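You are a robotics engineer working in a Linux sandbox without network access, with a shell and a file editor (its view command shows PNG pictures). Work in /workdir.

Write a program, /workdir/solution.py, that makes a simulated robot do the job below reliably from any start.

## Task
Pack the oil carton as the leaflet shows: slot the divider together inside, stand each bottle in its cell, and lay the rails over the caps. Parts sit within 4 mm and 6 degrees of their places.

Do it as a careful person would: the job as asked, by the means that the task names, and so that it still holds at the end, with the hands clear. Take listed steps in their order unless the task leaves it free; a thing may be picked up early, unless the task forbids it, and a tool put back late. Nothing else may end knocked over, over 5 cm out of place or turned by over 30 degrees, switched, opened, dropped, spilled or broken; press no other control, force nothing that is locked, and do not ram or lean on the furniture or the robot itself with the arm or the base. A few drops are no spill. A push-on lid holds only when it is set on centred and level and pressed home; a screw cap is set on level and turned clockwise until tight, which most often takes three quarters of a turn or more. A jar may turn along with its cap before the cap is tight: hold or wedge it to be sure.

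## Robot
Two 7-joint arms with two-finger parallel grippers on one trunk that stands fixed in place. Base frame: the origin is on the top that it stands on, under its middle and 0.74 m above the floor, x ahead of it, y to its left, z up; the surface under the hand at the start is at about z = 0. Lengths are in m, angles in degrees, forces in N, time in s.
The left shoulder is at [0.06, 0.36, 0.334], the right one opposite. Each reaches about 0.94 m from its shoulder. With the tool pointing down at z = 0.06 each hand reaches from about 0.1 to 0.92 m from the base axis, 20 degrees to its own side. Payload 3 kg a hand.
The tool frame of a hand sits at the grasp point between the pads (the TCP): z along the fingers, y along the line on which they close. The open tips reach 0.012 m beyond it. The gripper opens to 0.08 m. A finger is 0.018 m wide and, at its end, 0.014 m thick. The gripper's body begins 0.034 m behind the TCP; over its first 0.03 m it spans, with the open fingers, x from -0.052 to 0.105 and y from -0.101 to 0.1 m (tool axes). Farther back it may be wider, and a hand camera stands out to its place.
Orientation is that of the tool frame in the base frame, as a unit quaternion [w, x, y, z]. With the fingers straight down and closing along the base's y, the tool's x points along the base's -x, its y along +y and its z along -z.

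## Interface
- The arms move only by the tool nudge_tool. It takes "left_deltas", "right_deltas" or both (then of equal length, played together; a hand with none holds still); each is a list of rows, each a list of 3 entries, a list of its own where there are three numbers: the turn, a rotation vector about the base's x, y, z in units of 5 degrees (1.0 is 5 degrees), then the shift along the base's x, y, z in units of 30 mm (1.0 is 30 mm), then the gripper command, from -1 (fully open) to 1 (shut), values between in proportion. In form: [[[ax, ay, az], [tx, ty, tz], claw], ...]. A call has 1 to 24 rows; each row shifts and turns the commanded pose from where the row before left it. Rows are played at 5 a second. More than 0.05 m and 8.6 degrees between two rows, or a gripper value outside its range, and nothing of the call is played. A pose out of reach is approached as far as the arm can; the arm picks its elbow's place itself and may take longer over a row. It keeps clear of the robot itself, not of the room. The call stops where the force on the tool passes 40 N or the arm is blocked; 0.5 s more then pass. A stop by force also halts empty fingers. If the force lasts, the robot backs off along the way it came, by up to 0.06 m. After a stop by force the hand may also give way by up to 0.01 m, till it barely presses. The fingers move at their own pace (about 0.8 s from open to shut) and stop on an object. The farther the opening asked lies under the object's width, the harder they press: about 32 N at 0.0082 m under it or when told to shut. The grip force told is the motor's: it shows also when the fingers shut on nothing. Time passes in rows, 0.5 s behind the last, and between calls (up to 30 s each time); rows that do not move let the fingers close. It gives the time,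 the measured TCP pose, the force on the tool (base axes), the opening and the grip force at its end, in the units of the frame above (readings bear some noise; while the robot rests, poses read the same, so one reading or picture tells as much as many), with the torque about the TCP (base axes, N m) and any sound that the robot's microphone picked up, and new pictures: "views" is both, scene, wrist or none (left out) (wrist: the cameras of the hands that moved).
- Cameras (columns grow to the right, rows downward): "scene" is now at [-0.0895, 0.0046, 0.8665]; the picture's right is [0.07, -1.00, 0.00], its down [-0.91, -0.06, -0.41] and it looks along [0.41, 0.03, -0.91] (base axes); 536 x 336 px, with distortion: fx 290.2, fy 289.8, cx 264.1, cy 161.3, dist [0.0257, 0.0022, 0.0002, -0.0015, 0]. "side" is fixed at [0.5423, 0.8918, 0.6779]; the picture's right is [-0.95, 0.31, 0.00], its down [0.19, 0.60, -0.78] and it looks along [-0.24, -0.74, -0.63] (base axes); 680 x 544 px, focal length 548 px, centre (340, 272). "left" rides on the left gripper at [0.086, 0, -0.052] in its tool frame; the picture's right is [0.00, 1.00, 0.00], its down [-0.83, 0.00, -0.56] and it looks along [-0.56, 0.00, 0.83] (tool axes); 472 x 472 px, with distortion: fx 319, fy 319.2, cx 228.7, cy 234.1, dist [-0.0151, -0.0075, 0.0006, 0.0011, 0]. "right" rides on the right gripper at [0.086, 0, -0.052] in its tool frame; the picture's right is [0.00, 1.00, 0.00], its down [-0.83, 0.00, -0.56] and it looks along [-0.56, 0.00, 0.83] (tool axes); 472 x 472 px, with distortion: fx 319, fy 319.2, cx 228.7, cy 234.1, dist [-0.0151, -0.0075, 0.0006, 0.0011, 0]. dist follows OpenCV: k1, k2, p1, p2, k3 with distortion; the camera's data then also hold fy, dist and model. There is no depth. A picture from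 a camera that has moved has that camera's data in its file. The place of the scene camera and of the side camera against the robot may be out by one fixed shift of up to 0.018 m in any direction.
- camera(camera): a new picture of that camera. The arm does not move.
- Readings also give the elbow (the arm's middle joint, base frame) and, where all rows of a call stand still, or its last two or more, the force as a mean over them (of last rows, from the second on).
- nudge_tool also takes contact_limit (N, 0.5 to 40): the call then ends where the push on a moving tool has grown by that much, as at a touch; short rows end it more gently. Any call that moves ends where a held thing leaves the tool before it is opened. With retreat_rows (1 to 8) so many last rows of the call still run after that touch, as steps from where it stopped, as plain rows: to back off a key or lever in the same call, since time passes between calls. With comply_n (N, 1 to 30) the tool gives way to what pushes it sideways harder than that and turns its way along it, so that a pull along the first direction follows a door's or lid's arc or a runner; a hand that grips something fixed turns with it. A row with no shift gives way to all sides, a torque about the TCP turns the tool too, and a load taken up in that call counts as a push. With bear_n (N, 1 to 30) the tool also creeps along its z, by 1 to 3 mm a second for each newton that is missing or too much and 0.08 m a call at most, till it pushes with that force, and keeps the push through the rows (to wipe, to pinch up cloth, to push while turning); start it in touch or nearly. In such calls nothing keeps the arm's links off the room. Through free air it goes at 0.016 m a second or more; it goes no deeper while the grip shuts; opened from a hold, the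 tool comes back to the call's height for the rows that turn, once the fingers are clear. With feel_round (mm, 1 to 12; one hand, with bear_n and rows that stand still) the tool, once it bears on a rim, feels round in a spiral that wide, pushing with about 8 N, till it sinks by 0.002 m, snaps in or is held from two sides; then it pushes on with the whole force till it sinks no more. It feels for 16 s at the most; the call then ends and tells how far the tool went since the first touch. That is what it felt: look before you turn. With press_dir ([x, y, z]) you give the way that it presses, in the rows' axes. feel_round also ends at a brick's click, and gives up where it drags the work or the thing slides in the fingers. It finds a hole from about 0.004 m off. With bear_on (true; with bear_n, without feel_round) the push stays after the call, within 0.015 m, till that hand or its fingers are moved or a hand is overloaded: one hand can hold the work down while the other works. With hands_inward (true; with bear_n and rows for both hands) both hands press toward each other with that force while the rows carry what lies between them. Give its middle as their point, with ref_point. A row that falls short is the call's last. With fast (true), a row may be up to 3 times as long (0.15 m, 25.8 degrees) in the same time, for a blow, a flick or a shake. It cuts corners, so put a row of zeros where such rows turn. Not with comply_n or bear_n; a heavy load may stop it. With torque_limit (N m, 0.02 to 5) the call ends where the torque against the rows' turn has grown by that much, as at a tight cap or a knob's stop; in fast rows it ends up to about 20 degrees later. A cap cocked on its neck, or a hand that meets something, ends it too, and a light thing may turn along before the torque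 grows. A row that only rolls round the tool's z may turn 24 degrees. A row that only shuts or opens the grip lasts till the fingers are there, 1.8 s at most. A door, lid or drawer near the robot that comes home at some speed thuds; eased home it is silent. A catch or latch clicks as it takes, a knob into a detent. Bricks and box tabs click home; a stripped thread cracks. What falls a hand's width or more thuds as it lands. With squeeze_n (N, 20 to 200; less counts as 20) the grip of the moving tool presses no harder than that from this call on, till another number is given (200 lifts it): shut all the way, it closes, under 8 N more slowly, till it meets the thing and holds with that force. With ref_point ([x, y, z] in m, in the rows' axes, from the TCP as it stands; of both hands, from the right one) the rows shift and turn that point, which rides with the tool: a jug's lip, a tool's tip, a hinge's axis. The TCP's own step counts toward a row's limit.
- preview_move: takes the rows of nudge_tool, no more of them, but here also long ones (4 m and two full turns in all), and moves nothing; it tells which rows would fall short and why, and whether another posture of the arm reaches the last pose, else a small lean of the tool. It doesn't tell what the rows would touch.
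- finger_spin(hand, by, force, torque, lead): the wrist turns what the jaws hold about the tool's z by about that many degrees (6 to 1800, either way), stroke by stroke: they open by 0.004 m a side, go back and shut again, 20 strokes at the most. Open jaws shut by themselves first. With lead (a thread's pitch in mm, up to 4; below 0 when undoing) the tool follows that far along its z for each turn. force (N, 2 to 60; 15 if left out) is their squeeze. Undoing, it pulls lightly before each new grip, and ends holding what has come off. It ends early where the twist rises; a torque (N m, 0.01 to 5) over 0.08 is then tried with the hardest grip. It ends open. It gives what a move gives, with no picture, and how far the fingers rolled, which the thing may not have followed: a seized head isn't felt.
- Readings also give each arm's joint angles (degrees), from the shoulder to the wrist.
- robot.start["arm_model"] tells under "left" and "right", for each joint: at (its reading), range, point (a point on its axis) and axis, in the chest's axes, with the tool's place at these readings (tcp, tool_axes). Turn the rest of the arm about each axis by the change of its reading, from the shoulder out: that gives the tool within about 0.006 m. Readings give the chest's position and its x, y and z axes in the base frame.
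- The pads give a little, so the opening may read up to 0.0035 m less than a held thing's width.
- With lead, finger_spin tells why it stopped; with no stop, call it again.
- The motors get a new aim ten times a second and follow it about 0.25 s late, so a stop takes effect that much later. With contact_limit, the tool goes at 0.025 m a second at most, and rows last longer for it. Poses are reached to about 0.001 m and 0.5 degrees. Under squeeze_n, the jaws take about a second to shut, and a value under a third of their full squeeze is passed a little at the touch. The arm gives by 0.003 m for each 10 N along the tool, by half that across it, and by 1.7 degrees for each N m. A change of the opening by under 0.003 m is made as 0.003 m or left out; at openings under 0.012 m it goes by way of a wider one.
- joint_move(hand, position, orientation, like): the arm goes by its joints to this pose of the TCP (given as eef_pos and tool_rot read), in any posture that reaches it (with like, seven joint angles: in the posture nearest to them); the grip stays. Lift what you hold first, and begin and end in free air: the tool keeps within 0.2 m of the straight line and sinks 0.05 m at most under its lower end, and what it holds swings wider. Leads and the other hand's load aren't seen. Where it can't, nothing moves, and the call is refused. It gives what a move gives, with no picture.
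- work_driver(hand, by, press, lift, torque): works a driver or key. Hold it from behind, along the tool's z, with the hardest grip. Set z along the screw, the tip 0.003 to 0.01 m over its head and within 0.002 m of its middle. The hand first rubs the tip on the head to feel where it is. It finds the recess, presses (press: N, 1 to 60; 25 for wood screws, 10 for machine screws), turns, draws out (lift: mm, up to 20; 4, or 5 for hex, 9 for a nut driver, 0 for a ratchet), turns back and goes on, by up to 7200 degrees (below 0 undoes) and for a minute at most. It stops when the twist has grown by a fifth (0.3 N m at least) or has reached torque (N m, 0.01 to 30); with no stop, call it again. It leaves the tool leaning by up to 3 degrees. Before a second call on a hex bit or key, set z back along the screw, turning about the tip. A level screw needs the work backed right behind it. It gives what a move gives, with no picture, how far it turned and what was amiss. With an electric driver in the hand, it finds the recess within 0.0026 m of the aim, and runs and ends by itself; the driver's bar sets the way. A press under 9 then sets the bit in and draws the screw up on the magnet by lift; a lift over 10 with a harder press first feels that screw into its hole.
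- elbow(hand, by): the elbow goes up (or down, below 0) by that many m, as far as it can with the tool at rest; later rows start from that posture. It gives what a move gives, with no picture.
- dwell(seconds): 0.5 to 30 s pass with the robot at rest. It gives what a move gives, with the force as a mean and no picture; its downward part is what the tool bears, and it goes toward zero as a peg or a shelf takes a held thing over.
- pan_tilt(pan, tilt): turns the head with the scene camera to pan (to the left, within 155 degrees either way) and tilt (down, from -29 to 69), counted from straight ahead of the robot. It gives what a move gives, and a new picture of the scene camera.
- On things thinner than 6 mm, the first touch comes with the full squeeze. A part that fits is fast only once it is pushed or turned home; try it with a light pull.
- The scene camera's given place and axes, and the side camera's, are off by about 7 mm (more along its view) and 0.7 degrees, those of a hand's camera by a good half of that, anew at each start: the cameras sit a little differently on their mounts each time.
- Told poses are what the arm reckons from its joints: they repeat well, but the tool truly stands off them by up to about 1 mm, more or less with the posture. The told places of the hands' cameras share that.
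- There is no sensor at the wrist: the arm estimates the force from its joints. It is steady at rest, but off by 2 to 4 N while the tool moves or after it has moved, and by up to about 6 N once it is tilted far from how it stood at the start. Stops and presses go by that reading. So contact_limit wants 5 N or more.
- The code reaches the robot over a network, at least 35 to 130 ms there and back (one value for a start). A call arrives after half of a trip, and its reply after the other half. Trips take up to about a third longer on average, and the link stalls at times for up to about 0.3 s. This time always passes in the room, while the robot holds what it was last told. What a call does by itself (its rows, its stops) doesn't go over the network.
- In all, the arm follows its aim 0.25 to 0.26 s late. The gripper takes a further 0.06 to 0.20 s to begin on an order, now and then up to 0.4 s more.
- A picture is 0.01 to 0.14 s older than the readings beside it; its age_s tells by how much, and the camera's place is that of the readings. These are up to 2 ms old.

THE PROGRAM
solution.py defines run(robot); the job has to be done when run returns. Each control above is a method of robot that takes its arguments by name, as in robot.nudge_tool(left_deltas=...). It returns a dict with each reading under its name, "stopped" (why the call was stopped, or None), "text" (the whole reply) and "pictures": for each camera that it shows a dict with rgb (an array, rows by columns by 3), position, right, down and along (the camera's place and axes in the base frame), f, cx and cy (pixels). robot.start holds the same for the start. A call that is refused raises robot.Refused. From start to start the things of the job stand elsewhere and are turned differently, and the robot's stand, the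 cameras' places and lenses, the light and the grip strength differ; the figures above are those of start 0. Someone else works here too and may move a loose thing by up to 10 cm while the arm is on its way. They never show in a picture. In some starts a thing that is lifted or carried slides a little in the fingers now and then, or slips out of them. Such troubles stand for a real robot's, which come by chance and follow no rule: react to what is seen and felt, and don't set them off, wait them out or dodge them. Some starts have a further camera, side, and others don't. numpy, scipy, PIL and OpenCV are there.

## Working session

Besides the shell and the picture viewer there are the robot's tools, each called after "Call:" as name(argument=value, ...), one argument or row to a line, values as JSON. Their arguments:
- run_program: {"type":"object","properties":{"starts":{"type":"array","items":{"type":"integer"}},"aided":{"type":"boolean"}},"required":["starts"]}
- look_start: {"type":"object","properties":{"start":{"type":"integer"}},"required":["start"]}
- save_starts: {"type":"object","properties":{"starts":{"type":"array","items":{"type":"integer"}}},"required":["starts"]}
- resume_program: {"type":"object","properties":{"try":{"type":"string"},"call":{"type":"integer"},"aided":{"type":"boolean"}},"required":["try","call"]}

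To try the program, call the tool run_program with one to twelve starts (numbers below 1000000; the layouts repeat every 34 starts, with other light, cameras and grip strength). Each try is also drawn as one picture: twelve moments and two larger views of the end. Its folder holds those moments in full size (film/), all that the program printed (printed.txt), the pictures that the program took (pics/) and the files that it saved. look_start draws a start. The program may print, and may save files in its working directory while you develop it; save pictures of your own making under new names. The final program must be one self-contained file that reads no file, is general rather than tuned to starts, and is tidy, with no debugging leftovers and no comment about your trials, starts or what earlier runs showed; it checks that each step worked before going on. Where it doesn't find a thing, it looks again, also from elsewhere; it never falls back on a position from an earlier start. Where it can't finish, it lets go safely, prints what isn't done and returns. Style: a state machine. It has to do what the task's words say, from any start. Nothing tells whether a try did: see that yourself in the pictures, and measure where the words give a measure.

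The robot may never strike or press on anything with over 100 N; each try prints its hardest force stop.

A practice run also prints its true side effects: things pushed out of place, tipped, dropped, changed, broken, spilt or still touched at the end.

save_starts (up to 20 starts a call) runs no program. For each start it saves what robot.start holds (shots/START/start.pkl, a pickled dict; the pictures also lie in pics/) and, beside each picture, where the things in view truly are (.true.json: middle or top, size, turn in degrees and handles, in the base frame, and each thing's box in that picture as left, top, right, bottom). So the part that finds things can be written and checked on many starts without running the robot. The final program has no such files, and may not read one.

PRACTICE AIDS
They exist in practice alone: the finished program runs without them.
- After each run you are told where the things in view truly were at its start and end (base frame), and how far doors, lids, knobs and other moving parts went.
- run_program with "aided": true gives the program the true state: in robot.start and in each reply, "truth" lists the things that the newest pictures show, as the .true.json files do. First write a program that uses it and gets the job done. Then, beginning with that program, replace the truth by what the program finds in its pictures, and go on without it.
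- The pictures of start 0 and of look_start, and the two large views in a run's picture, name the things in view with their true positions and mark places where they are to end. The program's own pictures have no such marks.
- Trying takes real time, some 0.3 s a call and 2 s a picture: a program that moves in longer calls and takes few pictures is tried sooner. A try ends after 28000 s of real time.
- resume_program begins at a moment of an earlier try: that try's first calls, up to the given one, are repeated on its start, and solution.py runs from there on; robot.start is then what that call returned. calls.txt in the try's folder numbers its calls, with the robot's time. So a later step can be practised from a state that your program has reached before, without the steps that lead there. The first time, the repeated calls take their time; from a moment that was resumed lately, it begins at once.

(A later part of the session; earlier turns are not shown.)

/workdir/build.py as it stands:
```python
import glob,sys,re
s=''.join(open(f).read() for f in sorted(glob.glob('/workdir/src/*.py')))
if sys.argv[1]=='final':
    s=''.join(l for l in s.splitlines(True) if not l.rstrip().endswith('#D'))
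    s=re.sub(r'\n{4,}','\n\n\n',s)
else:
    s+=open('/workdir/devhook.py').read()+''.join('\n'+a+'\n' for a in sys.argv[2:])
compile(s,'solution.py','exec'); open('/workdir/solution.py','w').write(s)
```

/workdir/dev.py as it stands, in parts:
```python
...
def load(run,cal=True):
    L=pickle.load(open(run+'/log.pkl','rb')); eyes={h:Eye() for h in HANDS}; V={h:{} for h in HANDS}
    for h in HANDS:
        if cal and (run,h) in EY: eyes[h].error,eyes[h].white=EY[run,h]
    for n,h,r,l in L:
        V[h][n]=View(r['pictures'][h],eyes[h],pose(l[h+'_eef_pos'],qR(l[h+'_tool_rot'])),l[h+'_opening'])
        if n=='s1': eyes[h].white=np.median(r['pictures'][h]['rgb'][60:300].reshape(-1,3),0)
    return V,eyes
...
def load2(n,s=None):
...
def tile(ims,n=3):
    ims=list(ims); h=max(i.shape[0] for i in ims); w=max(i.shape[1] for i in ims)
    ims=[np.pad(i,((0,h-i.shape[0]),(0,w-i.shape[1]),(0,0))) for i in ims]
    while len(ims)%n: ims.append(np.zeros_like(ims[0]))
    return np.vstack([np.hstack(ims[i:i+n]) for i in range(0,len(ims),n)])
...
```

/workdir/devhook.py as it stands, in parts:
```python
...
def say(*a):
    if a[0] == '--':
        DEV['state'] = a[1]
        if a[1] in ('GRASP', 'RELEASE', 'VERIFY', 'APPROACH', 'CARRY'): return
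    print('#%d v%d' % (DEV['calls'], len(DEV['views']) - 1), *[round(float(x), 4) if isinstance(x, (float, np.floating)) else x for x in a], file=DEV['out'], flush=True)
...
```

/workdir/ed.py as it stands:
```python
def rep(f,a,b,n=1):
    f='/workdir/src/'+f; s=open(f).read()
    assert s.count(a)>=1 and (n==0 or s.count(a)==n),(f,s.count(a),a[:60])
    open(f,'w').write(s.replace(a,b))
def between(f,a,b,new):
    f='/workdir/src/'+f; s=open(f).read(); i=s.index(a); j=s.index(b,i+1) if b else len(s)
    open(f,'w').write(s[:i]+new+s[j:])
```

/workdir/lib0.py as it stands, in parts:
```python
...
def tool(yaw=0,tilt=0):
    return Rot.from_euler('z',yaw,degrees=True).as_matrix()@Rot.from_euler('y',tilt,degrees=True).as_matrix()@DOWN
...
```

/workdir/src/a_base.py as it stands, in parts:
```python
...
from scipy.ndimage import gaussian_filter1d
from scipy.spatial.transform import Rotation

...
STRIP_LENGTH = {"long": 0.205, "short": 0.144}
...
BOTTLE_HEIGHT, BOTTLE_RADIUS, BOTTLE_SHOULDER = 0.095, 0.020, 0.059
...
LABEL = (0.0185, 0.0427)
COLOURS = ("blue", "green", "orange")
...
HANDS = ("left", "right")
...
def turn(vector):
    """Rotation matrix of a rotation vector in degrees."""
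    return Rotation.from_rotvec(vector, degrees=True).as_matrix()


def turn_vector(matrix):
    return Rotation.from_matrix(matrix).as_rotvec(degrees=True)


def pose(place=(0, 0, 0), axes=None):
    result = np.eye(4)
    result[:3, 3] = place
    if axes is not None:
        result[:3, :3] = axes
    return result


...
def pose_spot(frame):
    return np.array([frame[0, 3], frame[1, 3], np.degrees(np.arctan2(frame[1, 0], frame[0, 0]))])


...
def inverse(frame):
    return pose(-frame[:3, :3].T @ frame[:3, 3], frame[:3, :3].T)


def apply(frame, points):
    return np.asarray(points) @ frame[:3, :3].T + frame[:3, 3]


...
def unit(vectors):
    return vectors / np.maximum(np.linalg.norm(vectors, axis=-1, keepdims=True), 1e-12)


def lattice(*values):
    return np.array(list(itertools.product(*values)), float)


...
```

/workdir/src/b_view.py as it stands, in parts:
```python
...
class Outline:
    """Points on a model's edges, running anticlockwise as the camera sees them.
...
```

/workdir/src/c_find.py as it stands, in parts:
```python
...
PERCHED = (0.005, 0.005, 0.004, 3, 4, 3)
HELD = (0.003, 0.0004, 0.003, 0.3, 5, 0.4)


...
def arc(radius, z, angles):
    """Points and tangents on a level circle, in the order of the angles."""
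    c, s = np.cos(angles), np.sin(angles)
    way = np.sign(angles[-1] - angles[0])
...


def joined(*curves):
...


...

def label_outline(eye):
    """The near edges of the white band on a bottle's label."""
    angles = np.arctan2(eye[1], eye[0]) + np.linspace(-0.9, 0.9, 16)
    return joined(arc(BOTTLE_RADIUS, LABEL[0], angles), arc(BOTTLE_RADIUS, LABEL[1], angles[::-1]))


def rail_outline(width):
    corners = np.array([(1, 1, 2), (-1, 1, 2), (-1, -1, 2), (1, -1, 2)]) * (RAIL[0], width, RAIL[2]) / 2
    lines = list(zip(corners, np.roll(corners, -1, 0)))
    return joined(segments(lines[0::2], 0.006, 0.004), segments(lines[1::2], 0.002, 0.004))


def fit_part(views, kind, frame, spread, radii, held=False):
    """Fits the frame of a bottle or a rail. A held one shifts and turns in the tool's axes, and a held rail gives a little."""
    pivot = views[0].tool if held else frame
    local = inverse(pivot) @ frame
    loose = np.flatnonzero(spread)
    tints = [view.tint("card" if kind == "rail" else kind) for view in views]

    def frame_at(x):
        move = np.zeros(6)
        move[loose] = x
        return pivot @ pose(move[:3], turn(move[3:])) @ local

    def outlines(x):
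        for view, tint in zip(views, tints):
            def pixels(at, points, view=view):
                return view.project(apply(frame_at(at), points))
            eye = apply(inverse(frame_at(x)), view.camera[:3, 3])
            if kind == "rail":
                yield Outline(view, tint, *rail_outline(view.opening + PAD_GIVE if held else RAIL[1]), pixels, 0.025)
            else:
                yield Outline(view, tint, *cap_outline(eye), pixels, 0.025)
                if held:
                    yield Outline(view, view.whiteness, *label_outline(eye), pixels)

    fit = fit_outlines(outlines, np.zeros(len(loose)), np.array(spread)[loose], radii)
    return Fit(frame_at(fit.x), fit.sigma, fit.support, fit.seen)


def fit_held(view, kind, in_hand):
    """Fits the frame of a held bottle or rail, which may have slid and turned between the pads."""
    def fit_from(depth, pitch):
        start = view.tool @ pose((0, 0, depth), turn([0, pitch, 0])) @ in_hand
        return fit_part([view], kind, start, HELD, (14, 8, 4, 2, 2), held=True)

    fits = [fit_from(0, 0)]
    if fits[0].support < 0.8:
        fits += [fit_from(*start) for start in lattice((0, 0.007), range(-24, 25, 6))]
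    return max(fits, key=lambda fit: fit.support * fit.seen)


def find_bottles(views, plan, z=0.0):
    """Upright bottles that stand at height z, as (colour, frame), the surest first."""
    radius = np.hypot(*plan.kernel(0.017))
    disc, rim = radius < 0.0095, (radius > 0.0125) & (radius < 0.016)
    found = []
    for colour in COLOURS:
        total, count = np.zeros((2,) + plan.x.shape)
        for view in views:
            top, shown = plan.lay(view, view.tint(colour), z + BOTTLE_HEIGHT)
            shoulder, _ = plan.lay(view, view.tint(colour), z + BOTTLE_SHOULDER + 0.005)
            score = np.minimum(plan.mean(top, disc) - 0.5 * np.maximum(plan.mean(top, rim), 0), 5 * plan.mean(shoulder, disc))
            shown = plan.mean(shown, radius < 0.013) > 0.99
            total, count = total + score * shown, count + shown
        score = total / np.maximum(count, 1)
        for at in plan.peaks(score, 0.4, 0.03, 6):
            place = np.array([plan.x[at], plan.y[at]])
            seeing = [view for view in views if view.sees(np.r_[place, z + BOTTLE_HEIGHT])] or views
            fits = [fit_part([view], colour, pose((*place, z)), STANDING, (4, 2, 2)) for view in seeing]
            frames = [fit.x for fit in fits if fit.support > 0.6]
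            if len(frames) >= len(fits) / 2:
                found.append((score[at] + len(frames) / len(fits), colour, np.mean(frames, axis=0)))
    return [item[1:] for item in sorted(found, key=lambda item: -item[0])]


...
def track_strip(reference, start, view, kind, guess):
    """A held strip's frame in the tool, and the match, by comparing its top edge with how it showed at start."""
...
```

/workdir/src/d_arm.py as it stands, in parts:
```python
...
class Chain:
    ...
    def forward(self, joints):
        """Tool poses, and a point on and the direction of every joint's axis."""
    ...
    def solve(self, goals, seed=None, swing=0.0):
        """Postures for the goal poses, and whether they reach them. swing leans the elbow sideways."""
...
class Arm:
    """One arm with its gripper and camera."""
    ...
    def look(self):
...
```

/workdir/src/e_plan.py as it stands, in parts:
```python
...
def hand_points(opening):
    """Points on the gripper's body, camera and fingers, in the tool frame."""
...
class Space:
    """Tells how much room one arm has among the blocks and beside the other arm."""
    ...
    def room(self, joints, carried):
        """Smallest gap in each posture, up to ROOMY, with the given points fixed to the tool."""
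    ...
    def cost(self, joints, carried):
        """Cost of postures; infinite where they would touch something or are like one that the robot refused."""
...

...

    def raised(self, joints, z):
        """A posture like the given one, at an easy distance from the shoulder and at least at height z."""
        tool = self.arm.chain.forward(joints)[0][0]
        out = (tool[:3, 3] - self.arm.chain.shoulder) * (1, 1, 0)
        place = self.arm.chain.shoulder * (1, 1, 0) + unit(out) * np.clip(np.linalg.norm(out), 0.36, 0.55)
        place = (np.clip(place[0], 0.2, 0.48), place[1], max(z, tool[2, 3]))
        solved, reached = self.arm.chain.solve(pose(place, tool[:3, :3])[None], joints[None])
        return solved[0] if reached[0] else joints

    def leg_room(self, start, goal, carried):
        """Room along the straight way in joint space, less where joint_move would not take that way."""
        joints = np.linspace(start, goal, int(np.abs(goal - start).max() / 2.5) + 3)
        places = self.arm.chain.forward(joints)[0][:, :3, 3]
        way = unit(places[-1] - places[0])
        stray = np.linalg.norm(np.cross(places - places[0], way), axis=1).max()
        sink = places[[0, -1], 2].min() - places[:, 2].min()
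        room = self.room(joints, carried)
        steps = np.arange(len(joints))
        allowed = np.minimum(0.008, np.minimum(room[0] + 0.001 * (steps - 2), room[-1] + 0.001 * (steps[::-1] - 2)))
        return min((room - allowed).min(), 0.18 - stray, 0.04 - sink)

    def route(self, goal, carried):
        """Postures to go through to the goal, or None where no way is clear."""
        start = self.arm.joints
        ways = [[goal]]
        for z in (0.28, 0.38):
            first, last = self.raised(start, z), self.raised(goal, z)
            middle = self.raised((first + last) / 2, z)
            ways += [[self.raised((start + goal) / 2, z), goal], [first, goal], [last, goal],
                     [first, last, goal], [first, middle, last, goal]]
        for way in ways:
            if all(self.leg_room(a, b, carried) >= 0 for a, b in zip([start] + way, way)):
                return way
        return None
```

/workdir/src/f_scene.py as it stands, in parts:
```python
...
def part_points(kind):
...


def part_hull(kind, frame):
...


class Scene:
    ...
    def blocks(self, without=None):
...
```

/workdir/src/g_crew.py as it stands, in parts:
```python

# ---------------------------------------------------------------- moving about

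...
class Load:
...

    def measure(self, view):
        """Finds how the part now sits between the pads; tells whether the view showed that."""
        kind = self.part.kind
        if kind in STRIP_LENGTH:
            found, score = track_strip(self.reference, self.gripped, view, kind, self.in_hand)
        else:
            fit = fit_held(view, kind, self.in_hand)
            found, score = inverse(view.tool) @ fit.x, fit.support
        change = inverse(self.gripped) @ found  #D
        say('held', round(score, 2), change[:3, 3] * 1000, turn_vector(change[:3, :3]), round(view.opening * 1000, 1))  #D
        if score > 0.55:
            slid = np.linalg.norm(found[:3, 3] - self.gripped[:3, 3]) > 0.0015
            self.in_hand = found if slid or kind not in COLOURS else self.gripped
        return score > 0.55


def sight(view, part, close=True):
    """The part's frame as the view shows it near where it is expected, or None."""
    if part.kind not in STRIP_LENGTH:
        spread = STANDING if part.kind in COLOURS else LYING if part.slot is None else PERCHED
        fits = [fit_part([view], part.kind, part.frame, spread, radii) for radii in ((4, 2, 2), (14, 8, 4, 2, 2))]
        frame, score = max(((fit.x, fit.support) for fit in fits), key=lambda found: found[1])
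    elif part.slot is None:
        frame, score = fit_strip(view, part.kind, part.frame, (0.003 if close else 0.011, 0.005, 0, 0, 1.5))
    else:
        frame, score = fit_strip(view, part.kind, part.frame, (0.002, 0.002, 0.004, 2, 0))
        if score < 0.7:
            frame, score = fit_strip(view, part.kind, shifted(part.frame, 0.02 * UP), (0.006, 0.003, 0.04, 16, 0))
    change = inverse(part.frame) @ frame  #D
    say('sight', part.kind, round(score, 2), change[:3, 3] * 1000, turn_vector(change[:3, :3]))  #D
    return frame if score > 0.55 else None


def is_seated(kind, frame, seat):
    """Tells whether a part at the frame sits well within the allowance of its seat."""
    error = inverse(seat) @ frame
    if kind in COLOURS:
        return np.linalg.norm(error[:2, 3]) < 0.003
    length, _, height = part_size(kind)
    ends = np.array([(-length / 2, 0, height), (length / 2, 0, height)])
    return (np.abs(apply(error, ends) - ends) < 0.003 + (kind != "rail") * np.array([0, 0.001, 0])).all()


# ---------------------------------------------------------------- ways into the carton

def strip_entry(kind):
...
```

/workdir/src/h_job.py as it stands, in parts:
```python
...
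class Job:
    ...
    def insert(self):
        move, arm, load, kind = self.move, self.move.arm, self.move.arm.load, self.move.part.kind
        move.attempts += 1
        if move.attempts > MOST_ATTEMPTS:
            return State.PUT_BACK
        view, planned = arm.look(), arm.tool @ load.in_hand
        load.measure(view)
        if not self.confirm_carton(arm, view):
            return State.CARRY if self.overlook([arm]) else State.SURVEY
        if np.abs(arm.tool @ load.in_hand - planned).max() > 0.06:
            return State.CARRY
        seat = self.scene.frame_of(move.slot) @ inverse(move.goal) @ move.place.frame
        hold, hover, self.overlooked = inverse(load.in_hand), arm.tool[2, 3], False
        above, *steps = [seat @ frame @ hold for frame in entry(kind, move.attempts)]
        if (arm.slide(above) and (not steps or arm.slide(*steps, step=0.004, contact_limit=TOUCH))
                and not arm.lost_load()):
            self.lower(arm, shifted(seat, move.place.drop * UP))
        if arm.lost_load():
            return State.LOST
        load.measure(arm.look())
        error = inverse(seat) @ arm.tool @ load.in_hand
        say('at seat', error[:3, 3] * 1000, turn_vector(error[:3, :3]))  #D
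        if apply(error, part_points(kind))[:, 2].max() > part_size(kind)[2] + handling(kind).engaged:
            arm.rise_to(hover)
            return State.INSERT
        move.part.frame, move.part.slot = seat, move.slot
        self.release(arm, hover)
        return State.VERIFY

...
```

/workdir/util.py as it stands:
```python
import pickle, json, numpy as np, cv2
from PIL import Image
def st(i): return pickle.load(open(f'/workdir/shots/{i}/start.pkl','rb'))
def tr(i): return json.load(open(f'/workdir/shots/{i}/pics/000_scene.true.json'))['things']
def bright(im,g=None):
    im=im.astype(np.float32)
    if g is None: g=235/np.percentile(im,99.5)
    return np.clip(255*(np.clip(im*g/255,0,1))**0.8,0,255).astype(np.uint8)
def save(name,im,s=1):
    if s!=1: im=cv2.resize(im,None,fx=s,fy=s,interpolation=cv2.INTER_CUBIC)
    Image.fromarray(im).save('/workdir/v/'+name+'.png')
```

View /workdir/v/a.png

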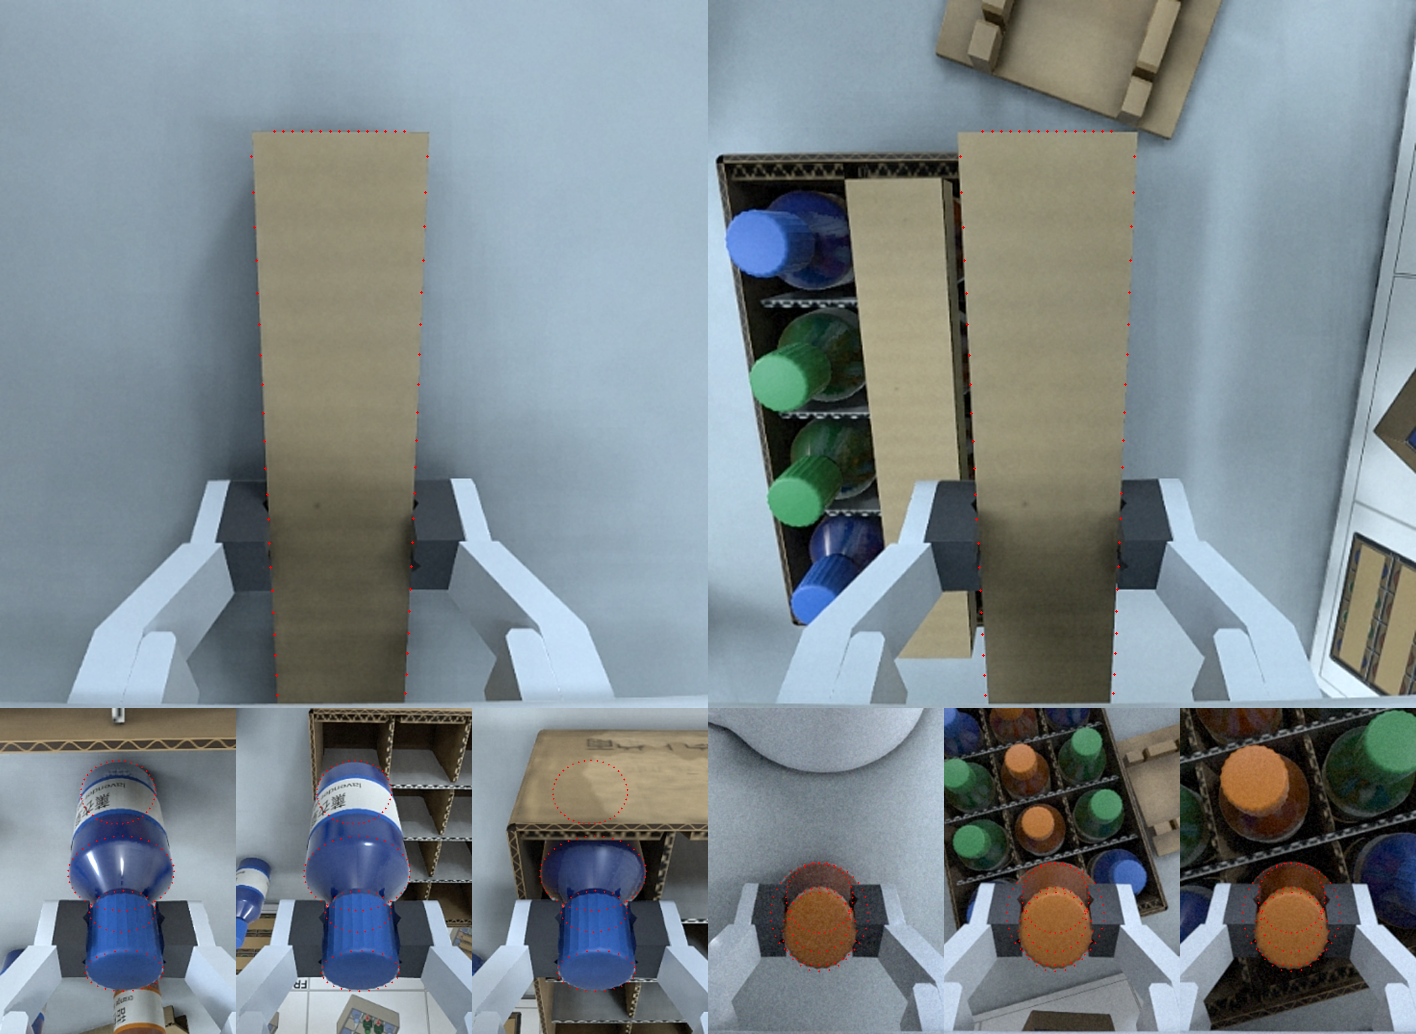

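```bash
cd /workdir && cat > p.py <<'E'
from ed import *
between('c_find.py','def label_outline(eye):','def rail_outline','''def body_outlines(view, tint, eye, pixels):
    """The near side of a bottle's body: the edges of its white label or, from steeply above, its shoulder."""
    facing = np.arctan2(eye[1], eye[0]) + np.linspace(-0.9, 0.9, 16)
    out = np.hypot(*eye[:2])
    if out > 1.8 * BOTTLE_RADIUS:
        yield Outline(view, view.whiteness, *joined(arc(BOTTLE_RADIUS, LABEL[0], facing), arc(BOTTLE_RADIUS, LABEL[1], facing[::-1])), pixels)
    else:
        yield Outline(view, tint, *arc(BOTTLE_RADIUS, BOTTLE_SHOULDER * (out < 1.1 * BOTTLE_RADIUS), facing), pixels, 0.015)


''')
rep('c_find.py','''                if held:
                    yield Outline(view, view.whiteness, *label_outline(eye), pixels)
''','''                if body:
                    yield from body_outlines(view, tint, eye, pixels)
''')
rep('c_find.py','def fit_part(views, kind, frame, spread, radii, held=False):','def fit_part(views, kind, frame, spread, radii, held=False, body=False):')
between('c_find.py','def fit_held(','def find_bottles','''def fit_held(view, kind, in_hand, spread, body):
    """Fits, in the tool frame, a held bottle or rail that may have slid and turned between the pads."""
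    def fit_from(depth, pitch, radii):
        start = view.tool @ pose((0, 0, depth), turn([0, pitch, 0])) @ in_hand
        return fit_part([view], kind, start, spread, radii, held=True, body=body)

    fits = [fit_from(0, 0, (3, 2, 2)), fit_from(0, 0, (14, 8, 4, 2, 2))]
    if max(fit.support for fit in fits) < 0.85:
        fits += [fit_from(*start, (10, 5, 3, 2)) for start in lattice((0, 0.006), range(-24, 25, 6))]
    best = max(fits, key=lambda fit: fit.support * fit.seen + 0.05 * (fit is fits[0]))
    return inverse(view.tool) @ best.x, best.support


''')
rep('c_find.py','''HELD = (0.003, 0.0004, 0.003, 0.3, 5, 0.4)
''','''SLID = (0.003, 0.0004, 0.003, 0.3, 5, 0.4)
SWUNG = (0, 0.0004, 0, 0.3, 5, 0.4)
''')
E
python p.py; cat > t.py <<'E'
from dev import *
for s in (3,12):
    V,D=load2(11,s); ref=None; n=0
    for i,m in enumerate(D['views']):
        if m['kind'] in STRIP_LENGTH: continue
        if m['state']=='GRASP': ref=V[i]; g=D['views'][i+1]['in_hand']; k=0; continue
        if m['in_hand'] is None or m['state']!='INSERT' or g is None: continue
        v=V[i]; kind=m['kind']; low=v.tool[2,3]<0.13
        if kind=='rail':
            n+=1
            if n>8: continue
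        for sp in ((SWUNG,SLID) if kind=='rail' else (SLID,)):
            b,s0=fit_held(ref,kind,g,sp,not low); f,s1=fit_held(v,kind,g,sp,not low); c=inverse(b)@f
            print(s,i,kind,'low' if low else 'hi ','tilt %.0f'%np.degrees(np.arccos(-g[2,2])),'%.2f %.2f'%(s0,s1),c[:3,3]*1000,turn_vector(c[:3,:3])[1].round(2))
E
OMP_NUM_THREADS=1 python t.py
```

```text
3 43 blue hi  tilt 0 1.00 1.00 [-0.05  0.01  0.01] 0.02
3 44 blue low tilt 0 1.00 1.00 [ 1.08  0.03 -0.09] -0.66
3 49 blue hi  tilt 0 1.00 1.00 [-0.03 -0.01 -0.09] 0.12
3 50 blue low tilt 0 1.00 1.00 [ 1.08  0.06 -0.  ] -0.73
3 55 blue hi  tilt 0 1.00 1.00 [-0.03 -0.04  0.07] -0.06
3 56 blue low tilt 0 1.00 1.00 [ 1.44 -0.04 -0.04] -0.96
3 61 blue hi  tilt 0 1.00 1.00 [-0.01  0.01 -0.03] 0.04
3 62 blue low tilt 0 1.00 1.00 [-0.26 -0.01  0.06] 0.16
3 67 green hi  tilt 10 1.00 1.00 [-0.06 -0.01 -0.08] 0.11
3 68 green hi  tilt 10 1.00 1.00 [ 0.01 -0.02 -0.37] 0.2
3 69 green hi  tilt 10 1.00 1.00 [0.15 0.01 0.1 ] -0.16
3 70 green low tilt 10 1.00 1.00 [-0.02  0.04  0.11] -0.03
3 75 green hi  tilt 10 1.00 1.00 [-0.07 -0.05  0.02] 0.04
3 76 green low tilt 10 1.00 1.00 [ 0.71 -0.01  0.06] -0.52
3 81 green hi  tilt 20 0.94 0.98 [-0.16  0.08  0.31] 0.01
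3 82 green low tilt 20 1.00 0.95 [-0.78  0.16  0.68] 0.3
3 87 green hi  tilt 45 0.72 0.90 [0.6  0.1  2.02] -0.78
3 88 green low tilt 45 1.00 0.85 [-6.61 -0.07  0.57] 4.09
3 93 orange hi  tilt 10 1.00 1.00 [-0.11 -0.02 -0.09] 0.15
3 94 orange low tilt 10 1.00 1.00 [-0.09  0.05  0.17] -0.0
3 99 orange hi  tilt 30 0.71 0.98 [-0.12 -0.36 -0.45] 0.27
3 100 orange low tilt 30 1.00 1.00 [-0.39  0.03  0.1 ] 0.29
3 105 orange hi  tilt 45 0.78 0.97 [ 0.19 -0.02  1.16] -0.3
3 106 orange low tilt 45 1.00 0.90 [-8.54 -0.13  0.33] 5.45
3 111 orange hi  tilt 45 1.00 1.00 [-0.28  0.07  0.14] 0.18
3 112 orange low tilt 45 1.00 0.94 [-0.86 -0.09  0.17] 0.67
3 117 orange hi  tilt 10 0.42 0.98 [-0.15  0.11  0.11] -0.03
3 118 orange low tilt 10 1.00 1.00 [ 0.14  0.01 -0.03] -0.08
3 124 rail hi  tilt 20 1.00 0.93 [-0.    0.01 -0.  ] 0.01
3 124 rail hi  tilt 20 1.00 0.95 [-0.05 -0.03 -0.48] 0.65
3 125 rail low tilt 20 1.00 1.00 [-0.05 -0.02 -0.05] 0.19
3 125 rail low tilt 20 1.00 1.00 [-0.06 -0.02 -0.11] 0.24
3 130 rail hi  tilt 10 0.77 0.84 [-0.03  0.2  -0.03] 0.11
3 130 rail hi  tilt 10 0.98 0.93 [-0.13  0.01 -0.48] 0.45
3 131 rail low tilt 10 0.77 0.77 [-0.   -0.02 -0.  ] 0.0
3 131 rail low tilt 10 0.98 1.00 [-0.03  0.02 -0.02] 0.01
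3 136 rail hi  tilt 10 0.74 0.71 [1.41 0.13 1.42] -5.07
3 136 rail hi  tilt 10 1.00 0.88 [-0.16 -0.07 -0.73] 0.62
3 137 rail low tilt 10 0.74 0.72 [0.04 0.01 0.04] -0.15
3 137 rail low tilt 10 1.00 1.00 [-0.06  0.01  0.05] -0.0
3 142 rail hi  tilt 10 0.72 0.72 [-0.05  0.29 -0.05] 0.19
3 142 rail hi  tilt 10 0.98 0.93 [-0.16 -0.02 -0.62] 0.55
3 143 rail low tilt 10 0.72 0.63 [0.01 0.   0.01] -0.04
3 143 rail low tilt 10 0.98 0.98 [-0.01  0.02  0.13] -0.12
12 44 blue hi  tilt 10 1.00 0.96 [-0.06  0.04 -0.  ] 0.11
12 45 blue low tilt 10 0.95 0.95 [-1.99  0.03 -0.01] 1.49
12 50 blue hi  tilt 0 1.00 0.98 [-0.04  0.01 -0.05] 0.12
12 51 blue low tilt 0 1.00 1.00 [ 1.57  0.   -0.07] -0.99
12 56 blue hi  tilt 0 0.98 1.00 [-0.19 -0.28 -0.23] 0.35
12 57 blue hi  tilt 0 0.98 0.98 [ 0.09 -0.21 -0.24] 0.2
12 58 blue hi  tilt 0 0.98 1.00 [ 0.28 -0.28 -0.18] 0.12
12 59 blue low tilt 0 0.90 1.00 [-0.55 -0.09  0.13] 0.41
12 64 blue hi  tilt 45 0.90 0.90 [-0.11 -0.07  0.13] 0.01
12 65 blue low tilt 45 0.89 0.89 [-0.87 -0.1   0.2 ] 0.47
12 70 green hi  tilt 20 1.00 1.00 [-0.25  0.04 -0.22] 0.3
12 71 green low tilt 20 1.00 1.00 [ 0.2  -0.02  0.06] -0.19
12 76 green hi  tilt 10 0.98 1.00 [-0.09 -0.17 -0.22] 0.17
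12 77 green hi  tilt 10 0.98 0.98 [-0.01 -0.17 -0.46] 0.27
12 78 green hi  tilt 10 0.98 0.98 [-0.02 -0.24 -0.35] 0.26
12 79 green low tilt 10 1.00 1.00 [ 0.1  -0.    0.02] -0.04
12 84 green hi  tilt 20 0.98 1.00 [-0.24 -0.01 -0.2 ] 0.25
12 85 green low tilt 20 1.00 1.00 [0.04 0.02 0.05] -0.07
12 90 green hi  tilt 30 0.88 1.00 [-0.18  0.03 -0.97] 0.4
12 91 green low tilt 30 1.00 1.00 [-0.22  0.03  0.02] 0.12
12 96 orange hi  tilt 0 1.00 1.00 [-0.15 -0.01  0.  ] 0.09
12 97 orange low tilt 0 1.00 1.00 [ 0.1  -0.03  0.15] -0.21
12 102 orange hi  tilt 10 0.98 1.00 [-0.2  -0.11 -0.19] 0.3
12 103 orange low tilt 10 1.00 0.91 [-0.02 -0.07  0.38] -0.07
12 108 orange hi  tilt 10 0.94 1.00 [-0.25  0.09 -0.13] 0.25
12 109 orange low tilt 10 0.91 1.00 [0.14 0.12 0.58] -0.4
12 114 orange hi  tilt 30 0.90 0.98 [-0.54  0.1  -0.46] 0.69
12 115 orange low tilt 30 1.00 1.00 [-0.78 -0.    0.41] 0.53
12 121 rail hi  tilt 30 1.00 0.91 [-0.03  0.06 -0.03] 0.11
12 121 rail hi  tilt 30 1.00 0.98 [0.16 0.05 0.8 ] -0.26
12 122 rail low tilt 30 1.00 1.00 [-0.06  0.01 -0.05] 0.2
12 122 rail low tilt 30 1.00 1.00 [ 0.05 -0.    0.37] 0.05
12 127 rail hi  tilt 20 0.96 0.85 [0.   0.03 0.  ] -0.0
12 127 rail hi  tilt 20 1.00 0.98 [0.12 0.18 0.72] 0.5
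12 128 rail hi  tilt 20 0.96 0.87 [ 0. -0.  0.] -0.0
12 128 rail hi  tilt 20 1.00 1.00 [0.13 0.16 0.76] 0.41
12 129 rail low tilt 20 0.96 0.80 [-0.12  0.19 -0.1 ] 0.4
12 129 rail low tilt 20 1.00 1.00 [-0.28  0.07 -0.77] 1.7
12 130 rail hi  tilt 20 0.96 0.89 [-0.06  0.01 -0.05] 0.21
12 130 rail hi  tilt 20 1.00 0.96 [0.07 0.15 0.62] 0.4
12 131 rail low tilt 20 0.96 0.82 [-0.15  0.19 -0.13] 0.52
12 131 rail low tilt 20 1.00 1.00 [-0.34  0.08 -0.9 ] 1.8
12 132 rail hi  tilt 20 0.96 0.91 [-0.19  0.02 -0.16] 0.63
12 132 rail hi  tilt 20 1.00 0.98 [-0.03  0.15  0.66] 0.36Traceback (most recent call last):
  File "/workdir/t.py", line 6, in <module>
    if m['state']=='GRASP': ref=V[i]; g=D['views'][i+1]['in_hand']; k=0; continue
                                        ~~~~~~~~~~^^^^^
IndexError: list index out of range
```

```bash
cd /workdir && cat > p.py <<'E'
from ed import *
between('g_crew.py','    def measure(self, view):','def sight(','''    def change(self, view, spread):
        """The held bottle's or rail's frame by comparing fits to the view and to the reference, and the fit's support."""
        before, _ = fit_held(self.reference, self.part.kind, self.gripped, spread)
        now, support = fit_held(view, self.part.kind, self.in_hand, spread)
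        return now @ inverse(before) @ self.gripped, support

    def measure(self, view):
        """Finds how the part now sits between the pads. Changes within the fit's noise are ignored."""
        kind = self.part.kind
        if kind in STRIP_LENGTH:
            found, score = track_strip(self.reference, self.gripped, view, kind, self.in_hand)
        else:
            found, score = self.change(view, SWUNG if kind == "rail" else SLID)
            shifts = np.abs(part_hull(kind, inverse(self.gripped) @ found) - part_points(kind)).max(0)
            say('shifts', shifts * 1000, round(score, 2))  #D
            if score > 0.55 and (shifts < (0.0015, 0.0015, 0.0015 if kind == "rail" else 0.003)).all():
                found = self.gripped
            elif kind == "rail":
                found, score = self.change(view, SLID)
        change = inverse(self.gripped) @ found  #D
        say('held', round(score, 2), change[:3, 3] * 1000, turn_vector(change[:3, :3]), round(view.opening * 1000, 1))  #D
        if score > 0.55:
            self.in_hand = found


''')
between('g_crew.py','def is_seated(','# ------','''def is_seated(kind, frame, seat):
    """Tells whether a part at the frame sits in its seat. Strips are held sideways by their grooves."""
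    error = inverse(seat) @ frame
    if kind in COLOURS:
        return np.linalg.norm(error[:2, 3]) < 0.003
    rise = (part_hull(kind, error) - part_points(kind))[:, 2].max()
    if kind in STRIP_LENGTH:
        return rise < 0.003
    return rise < 0.005 and np.linalg.norm(error[:2, 3]) < 0.003 and abs(pose_spot(error)[2]) < 2


''')
rep('c_find.py','def fit_held(view, kind, in_hand, spread, body):','def fit_held(view, kind, in_hand, spread):')
rep('c_find.py',', held=True, body=body)',', held=True)')
rep('c_find.py',', held=False, body=False):',', held=False):')
rep('c_find.py','                if body:\n','                if held:\n')
rep('h_job.py','''        load.measure(arm.look())
        error''','''        if kind not in COLOURS:
            load.measure(arm.look())
        error''')
E
python p.py; python build.py dev; grep -v "every row" runs/011_start12/out.txt | tail -32 | cut -c1-170 | grep -vE "carton True|held|at seat|-- INSERT"
```

```text
#732 v204 -- SET_DOWN
#738 v205 -- CHOOSE
#738 v205 plan rail left 15.3 hold 31 [ 147.93 -249.44] [  37.   38.   42.   98.  -17.   59. -109.] slot
#741 v206 sight rail 1.0 [ 2.66 -0.12  0.  ] [0.   0.   0.03]
#743 v207 sight rail 0.94 [ 0.83 -0.13  0.  ] [0.   0.   0.06]
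#746 v207 grip [-0.13  0.25  0.33] 0.0297
#748 v208 route left None [  33.1   40.6   47.9   98.8  -21.7   59.3 -106. ] [  72.52  -21.44  -10.92  165.02  -12.98   47.52 -198.07]
#748 v208 route left None [  33.1   40.6   47.9   98.8  -21.7   59.3 -106. ] [  68.77  -21.26   -6.74  165.1   -10.94   47.23 -199.59]
#748 v208 route left None [  33.1   40.6   47.9   98.8  -21.7   59.3 -106. ] [  65.85  -21.18   -3.48  165.16   -9.35   47.04 -200.78]
#748 v208 -- PUT_BACK
#750 v208 -- SET_DOWN
#756 v209 -- CHOOSE
#756 v209 plan rail left 15.6 hold 31 [ 144.59 -248.41] [  37.   38.   43.   99.  -17.   58. -109.] slot
#759 v210 sight rail 1.0 [ 3.52 -0.21  0.  ] [ 0.    0.   -0.02]
#761 v211 sight rail 0.97 [0.44 0.15 0.  ] [0.   0.   0.09]
#764 v211 grip [-0.2  -0.71  0.45] 0.0298
#766 v212 route left None [  32.6   40.6   48.5   99.4  -21.1   59.2 -105.6] [  72.57  -21.62  -10.98  165.02  -13.01   47.7  -198.07]
#766 v212 route left None [  32.6   40.6   48.5   99.4  -21.1   59.2 -105.6] [  68.85  -21.44   -6.84  165.1   -10.98   47.41 -199.58]
#766 v212 route left None [  32.6   40.6   48.5   99.4  -21.1   59.2 -105.6] [  65.95  -21.36   -3.61  165.15   -9.4    47.22 -200.76]
#766 v212 -- PUT_BACK
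#766 v212 -- PUT_BACK
#766 v212 -- PUT_BACK
#766 v212 -- PUT_BACK
#766 v212 -- PUT_BACK
#766 v212 -- PUT_BACK
#766 v212 -- PUT_BACK
#766 v212 -- PUT_BACK
#766 v212 -- FINISH
#770 v212 route left 2 [  30.    35.2   52.5   96.6  -17.3   66.7 -106.7] [-39.5  -38.97 -10.67 141.12  -6.84  77.46 -26.36]
#772 v212 END cpu 102 time [950.7]
```

```bash
cd /workdir && cat > t.py <<'E'
from dev import *
V,D=load2(11,12)
class R: start=st(12)
arms=[Arm(R,h) for h in HANDS]; sc=Scene(); k=D['keep']['scene'][-1]; sc.carton,sc.rack,sc.leaflet=k['carton'],k['rack'],k['leaflet']
for s in sc.slots[:-1]: s.filled=True
a=arms[0]; a.joints=np.array([33.1,40.6,47.9,98.8,-21.7,59.3,-106.]); goal=np.array([72.52,-21.44,-10.92,165.02,-12.98,47.52,-198.07])
sp=Space(a,arms[1].chain,arms[1].parked,sc.blocks()); ih=D['views'][209]['in_hand']
car=np.vstack([hand_points(0.03),apply(ih,part_points('rail'))])
print(a.chain.low,a.chain.high,a.chain.forward(a.joints)[0][0],a.chain.forward(goal)[0][0])
for z in (.28,.38):
    f,l=sp.raised(a.joints,z),sp.raised(goal,z); m=sp.raised((f+l)/2,z)
    print(f,l,m,a.chain.forward(np.array([f,m,l]))[0][:,:3,3])
    print([round(sp.leg_room(p,q,car),4) for p,q in ((a.joints,f),(f,m),(m,l),(l,goal),(f,l),(a.joints,goal))])
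    print(sp.room(np.linspace(a.joints,f,12),car)*1000, sp.room(np.linspace(l,goal,12),car)*1000)
E
OMP_NUM_THREADS=1 python t.py
```

```text
[-164.  -99. -164.    6. -164.  -33. -209.] [164.  99. 164. 174. 164. 179. 119.] [[ 0.95 -0.23 -0.2   0.22]
 [-0.22 -0.97  0.04 -0.27]
 [-0.2   0.   -0.98  0.18]
 [ 0.    0.    0.    1.  ]] [[-0.01 -1.    0.    0.21]
 [-0.98  0.01  0.21  0.1 ]
 [-0.21 -0.   -0.98  0.18]
 [ 0.    0.    0.    1.  ]]
[  55.78    7.16   17.09  116.92    9.1    62.45 -124.89] [  79.89  -24.02  -16.36  148.67  -12.74   66.06 -198.65] [  52.33   -8.76   15.46  132.8     0.58   64.23 -163.72] [[ 0.2  -0.17  0.28]
 [ 0.23 -0.06  0.29]
 [ 0.24  0.05  0.28]]
[np.float64(-0.0118), np.float64(0.002), np.float64(0.022), np.float64(0.022), np.float64(0.002), np.float64(-0.0141)]
[  2.34  -1.84  -4.2  -10.47 -17.19 -23.01 -27.31 -29.18 -27.73 -28.48 -25.68 -20.94] [30. 30. 30. 30. 30. 30. 30. 30. 30. 30. 30. 30.]
[  55.49    2.47   16.74  107.61    9.66   76.24 -123.65] [  82.82  -29.74  -16.59  137.86  -12.6    82.41 -198.48] [  51.81  -14.23   15.88  122.73    2.1    79.35 -164.26] [[ 0.2  -0.17  0.38]
 [ 0.22 -0.06  0.4 ]
 [ 0.24  0.05  0.38]]
[np.float64(-0.0308), np.float64(0.0052), np.float64(0.022), np.float64(0.022), np.float64(0.0052), np.float64(-0.0141)]
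[  2.34   1.22  -1.19  -7.09 -11.67 -16.28 -20.81 -20.21 -22.88 -18.25  -5.77  13.22] [30. 30. 30. 30. 30. 30. 30. 30. 30. 30. 30. 30.]
```

```bash
cd /workdir && cat > p.py <<'E'
from ed import *
between('e_plan.py','    def raised(self','    def leg_room','''    def stations(self, goal, carried):
        """Postures with plenty of room, above and beside the present one, the goal and the middle between them."""
        seeds = np.repeat(np.linspace(self.arm.joints, goal, 3), 18, axis=0)
        tools = self.arm.chain.forward(seeds)[0]
        out = tools[:, :2, 3] - self.arm.chain.shoulder[:2]
        easy = self.arm.chain.shoulder[:2] + unit(out) * np.clip(np.linalg.norm(out, axis=1, keepdims=True), 0.36, 0.55)
        easy[:, 0] = np.clip(easy[:, 0], 0.2, 0.48)
        tools[:, :2, 3] += np.tile([(0, 0), (0.12, 0), (-0.12, 0), (0, 0.12), (0, -0.12), (0, 0)], (9, 1))
        tools[5::6, :2, 3] = easy[5::6]
        tools[:, 2, 3] = np.maximum(tools[:, 2, 3] + 0.02, np.tile(np.repeat((0.0, 0.29, 0.39), 6), 3))
        joints, reached = self.arm.chain.solve(tools, seeds)
        return joints[reached & np.isfinite(self.cost(joints, carried)) & (self.room(joints, carried) > 0.012)]

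''')
between('e_plan.py','    def route(self',None,'''    def route(self, goal, carried):
        """Postures to go through to the goal, or None where no way is clear."""
        if self.leg_room(self.arm.joints, goal, carried) >= 0:
            return [goal]
        nodes = np.vstack([self.arm.joints, goal, self.stations(goal, carried)])
        lengths = np.abs(nodes[:, None] - nodes).max(-1) + 25
        clear = set()
        for _ in range(250):
            distances, before = dijkstra(lengths, indices=1, return_predecessors=True)
            if np.isinf(distances[0]):
                break
            way = [0]
            while way[-1] != 1:
                way.append(before[way[-1]])
            for leg in zip(way, way[1:]):
                if leg not in clear and self.leg_room(*nodes[list(leg)], carried) < 0:
                    lengths[leg] = lengths[leg[::-1]] = np.inf
                    break
                clear.add(leg)
            else:
                return list(nodes[way[1:]])
        return None
''')
rep('a_base.py','from scipy.spatial.transform','from scipy.sparse.csgraph import dijkstra\nfrom scipy.spatial.transform')
E
python p.py; sed -i '/^print(a.chain.low/,$d' t.py; cat >> t.py <<'E'
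import time
for g in (goal,a.parked,np.array([32.58,21.07,11.33,105.01,19.14,80.37,36.46])):
    t=time.time(); w=sp.route(g,car); print(time.time()-t, None if w is None else a.chain.forward(np.array(w))[0][:,:3,3])
E
OMP_NUM_THREADS=1 python t.py; python build.py dev
```

```text
0.11470484733581543 [[ 0.36 -0.08  0.19]
 [ 0.21  0.1   0.18]]
0.08034634590148926 [[0.57 0.26 0.39]
 [0.27 0.64 0.42]]
0.08963298797607422 [[ 0.31 -0.13  0.29]
 [ 0.41 -0.06  0.23]]
```

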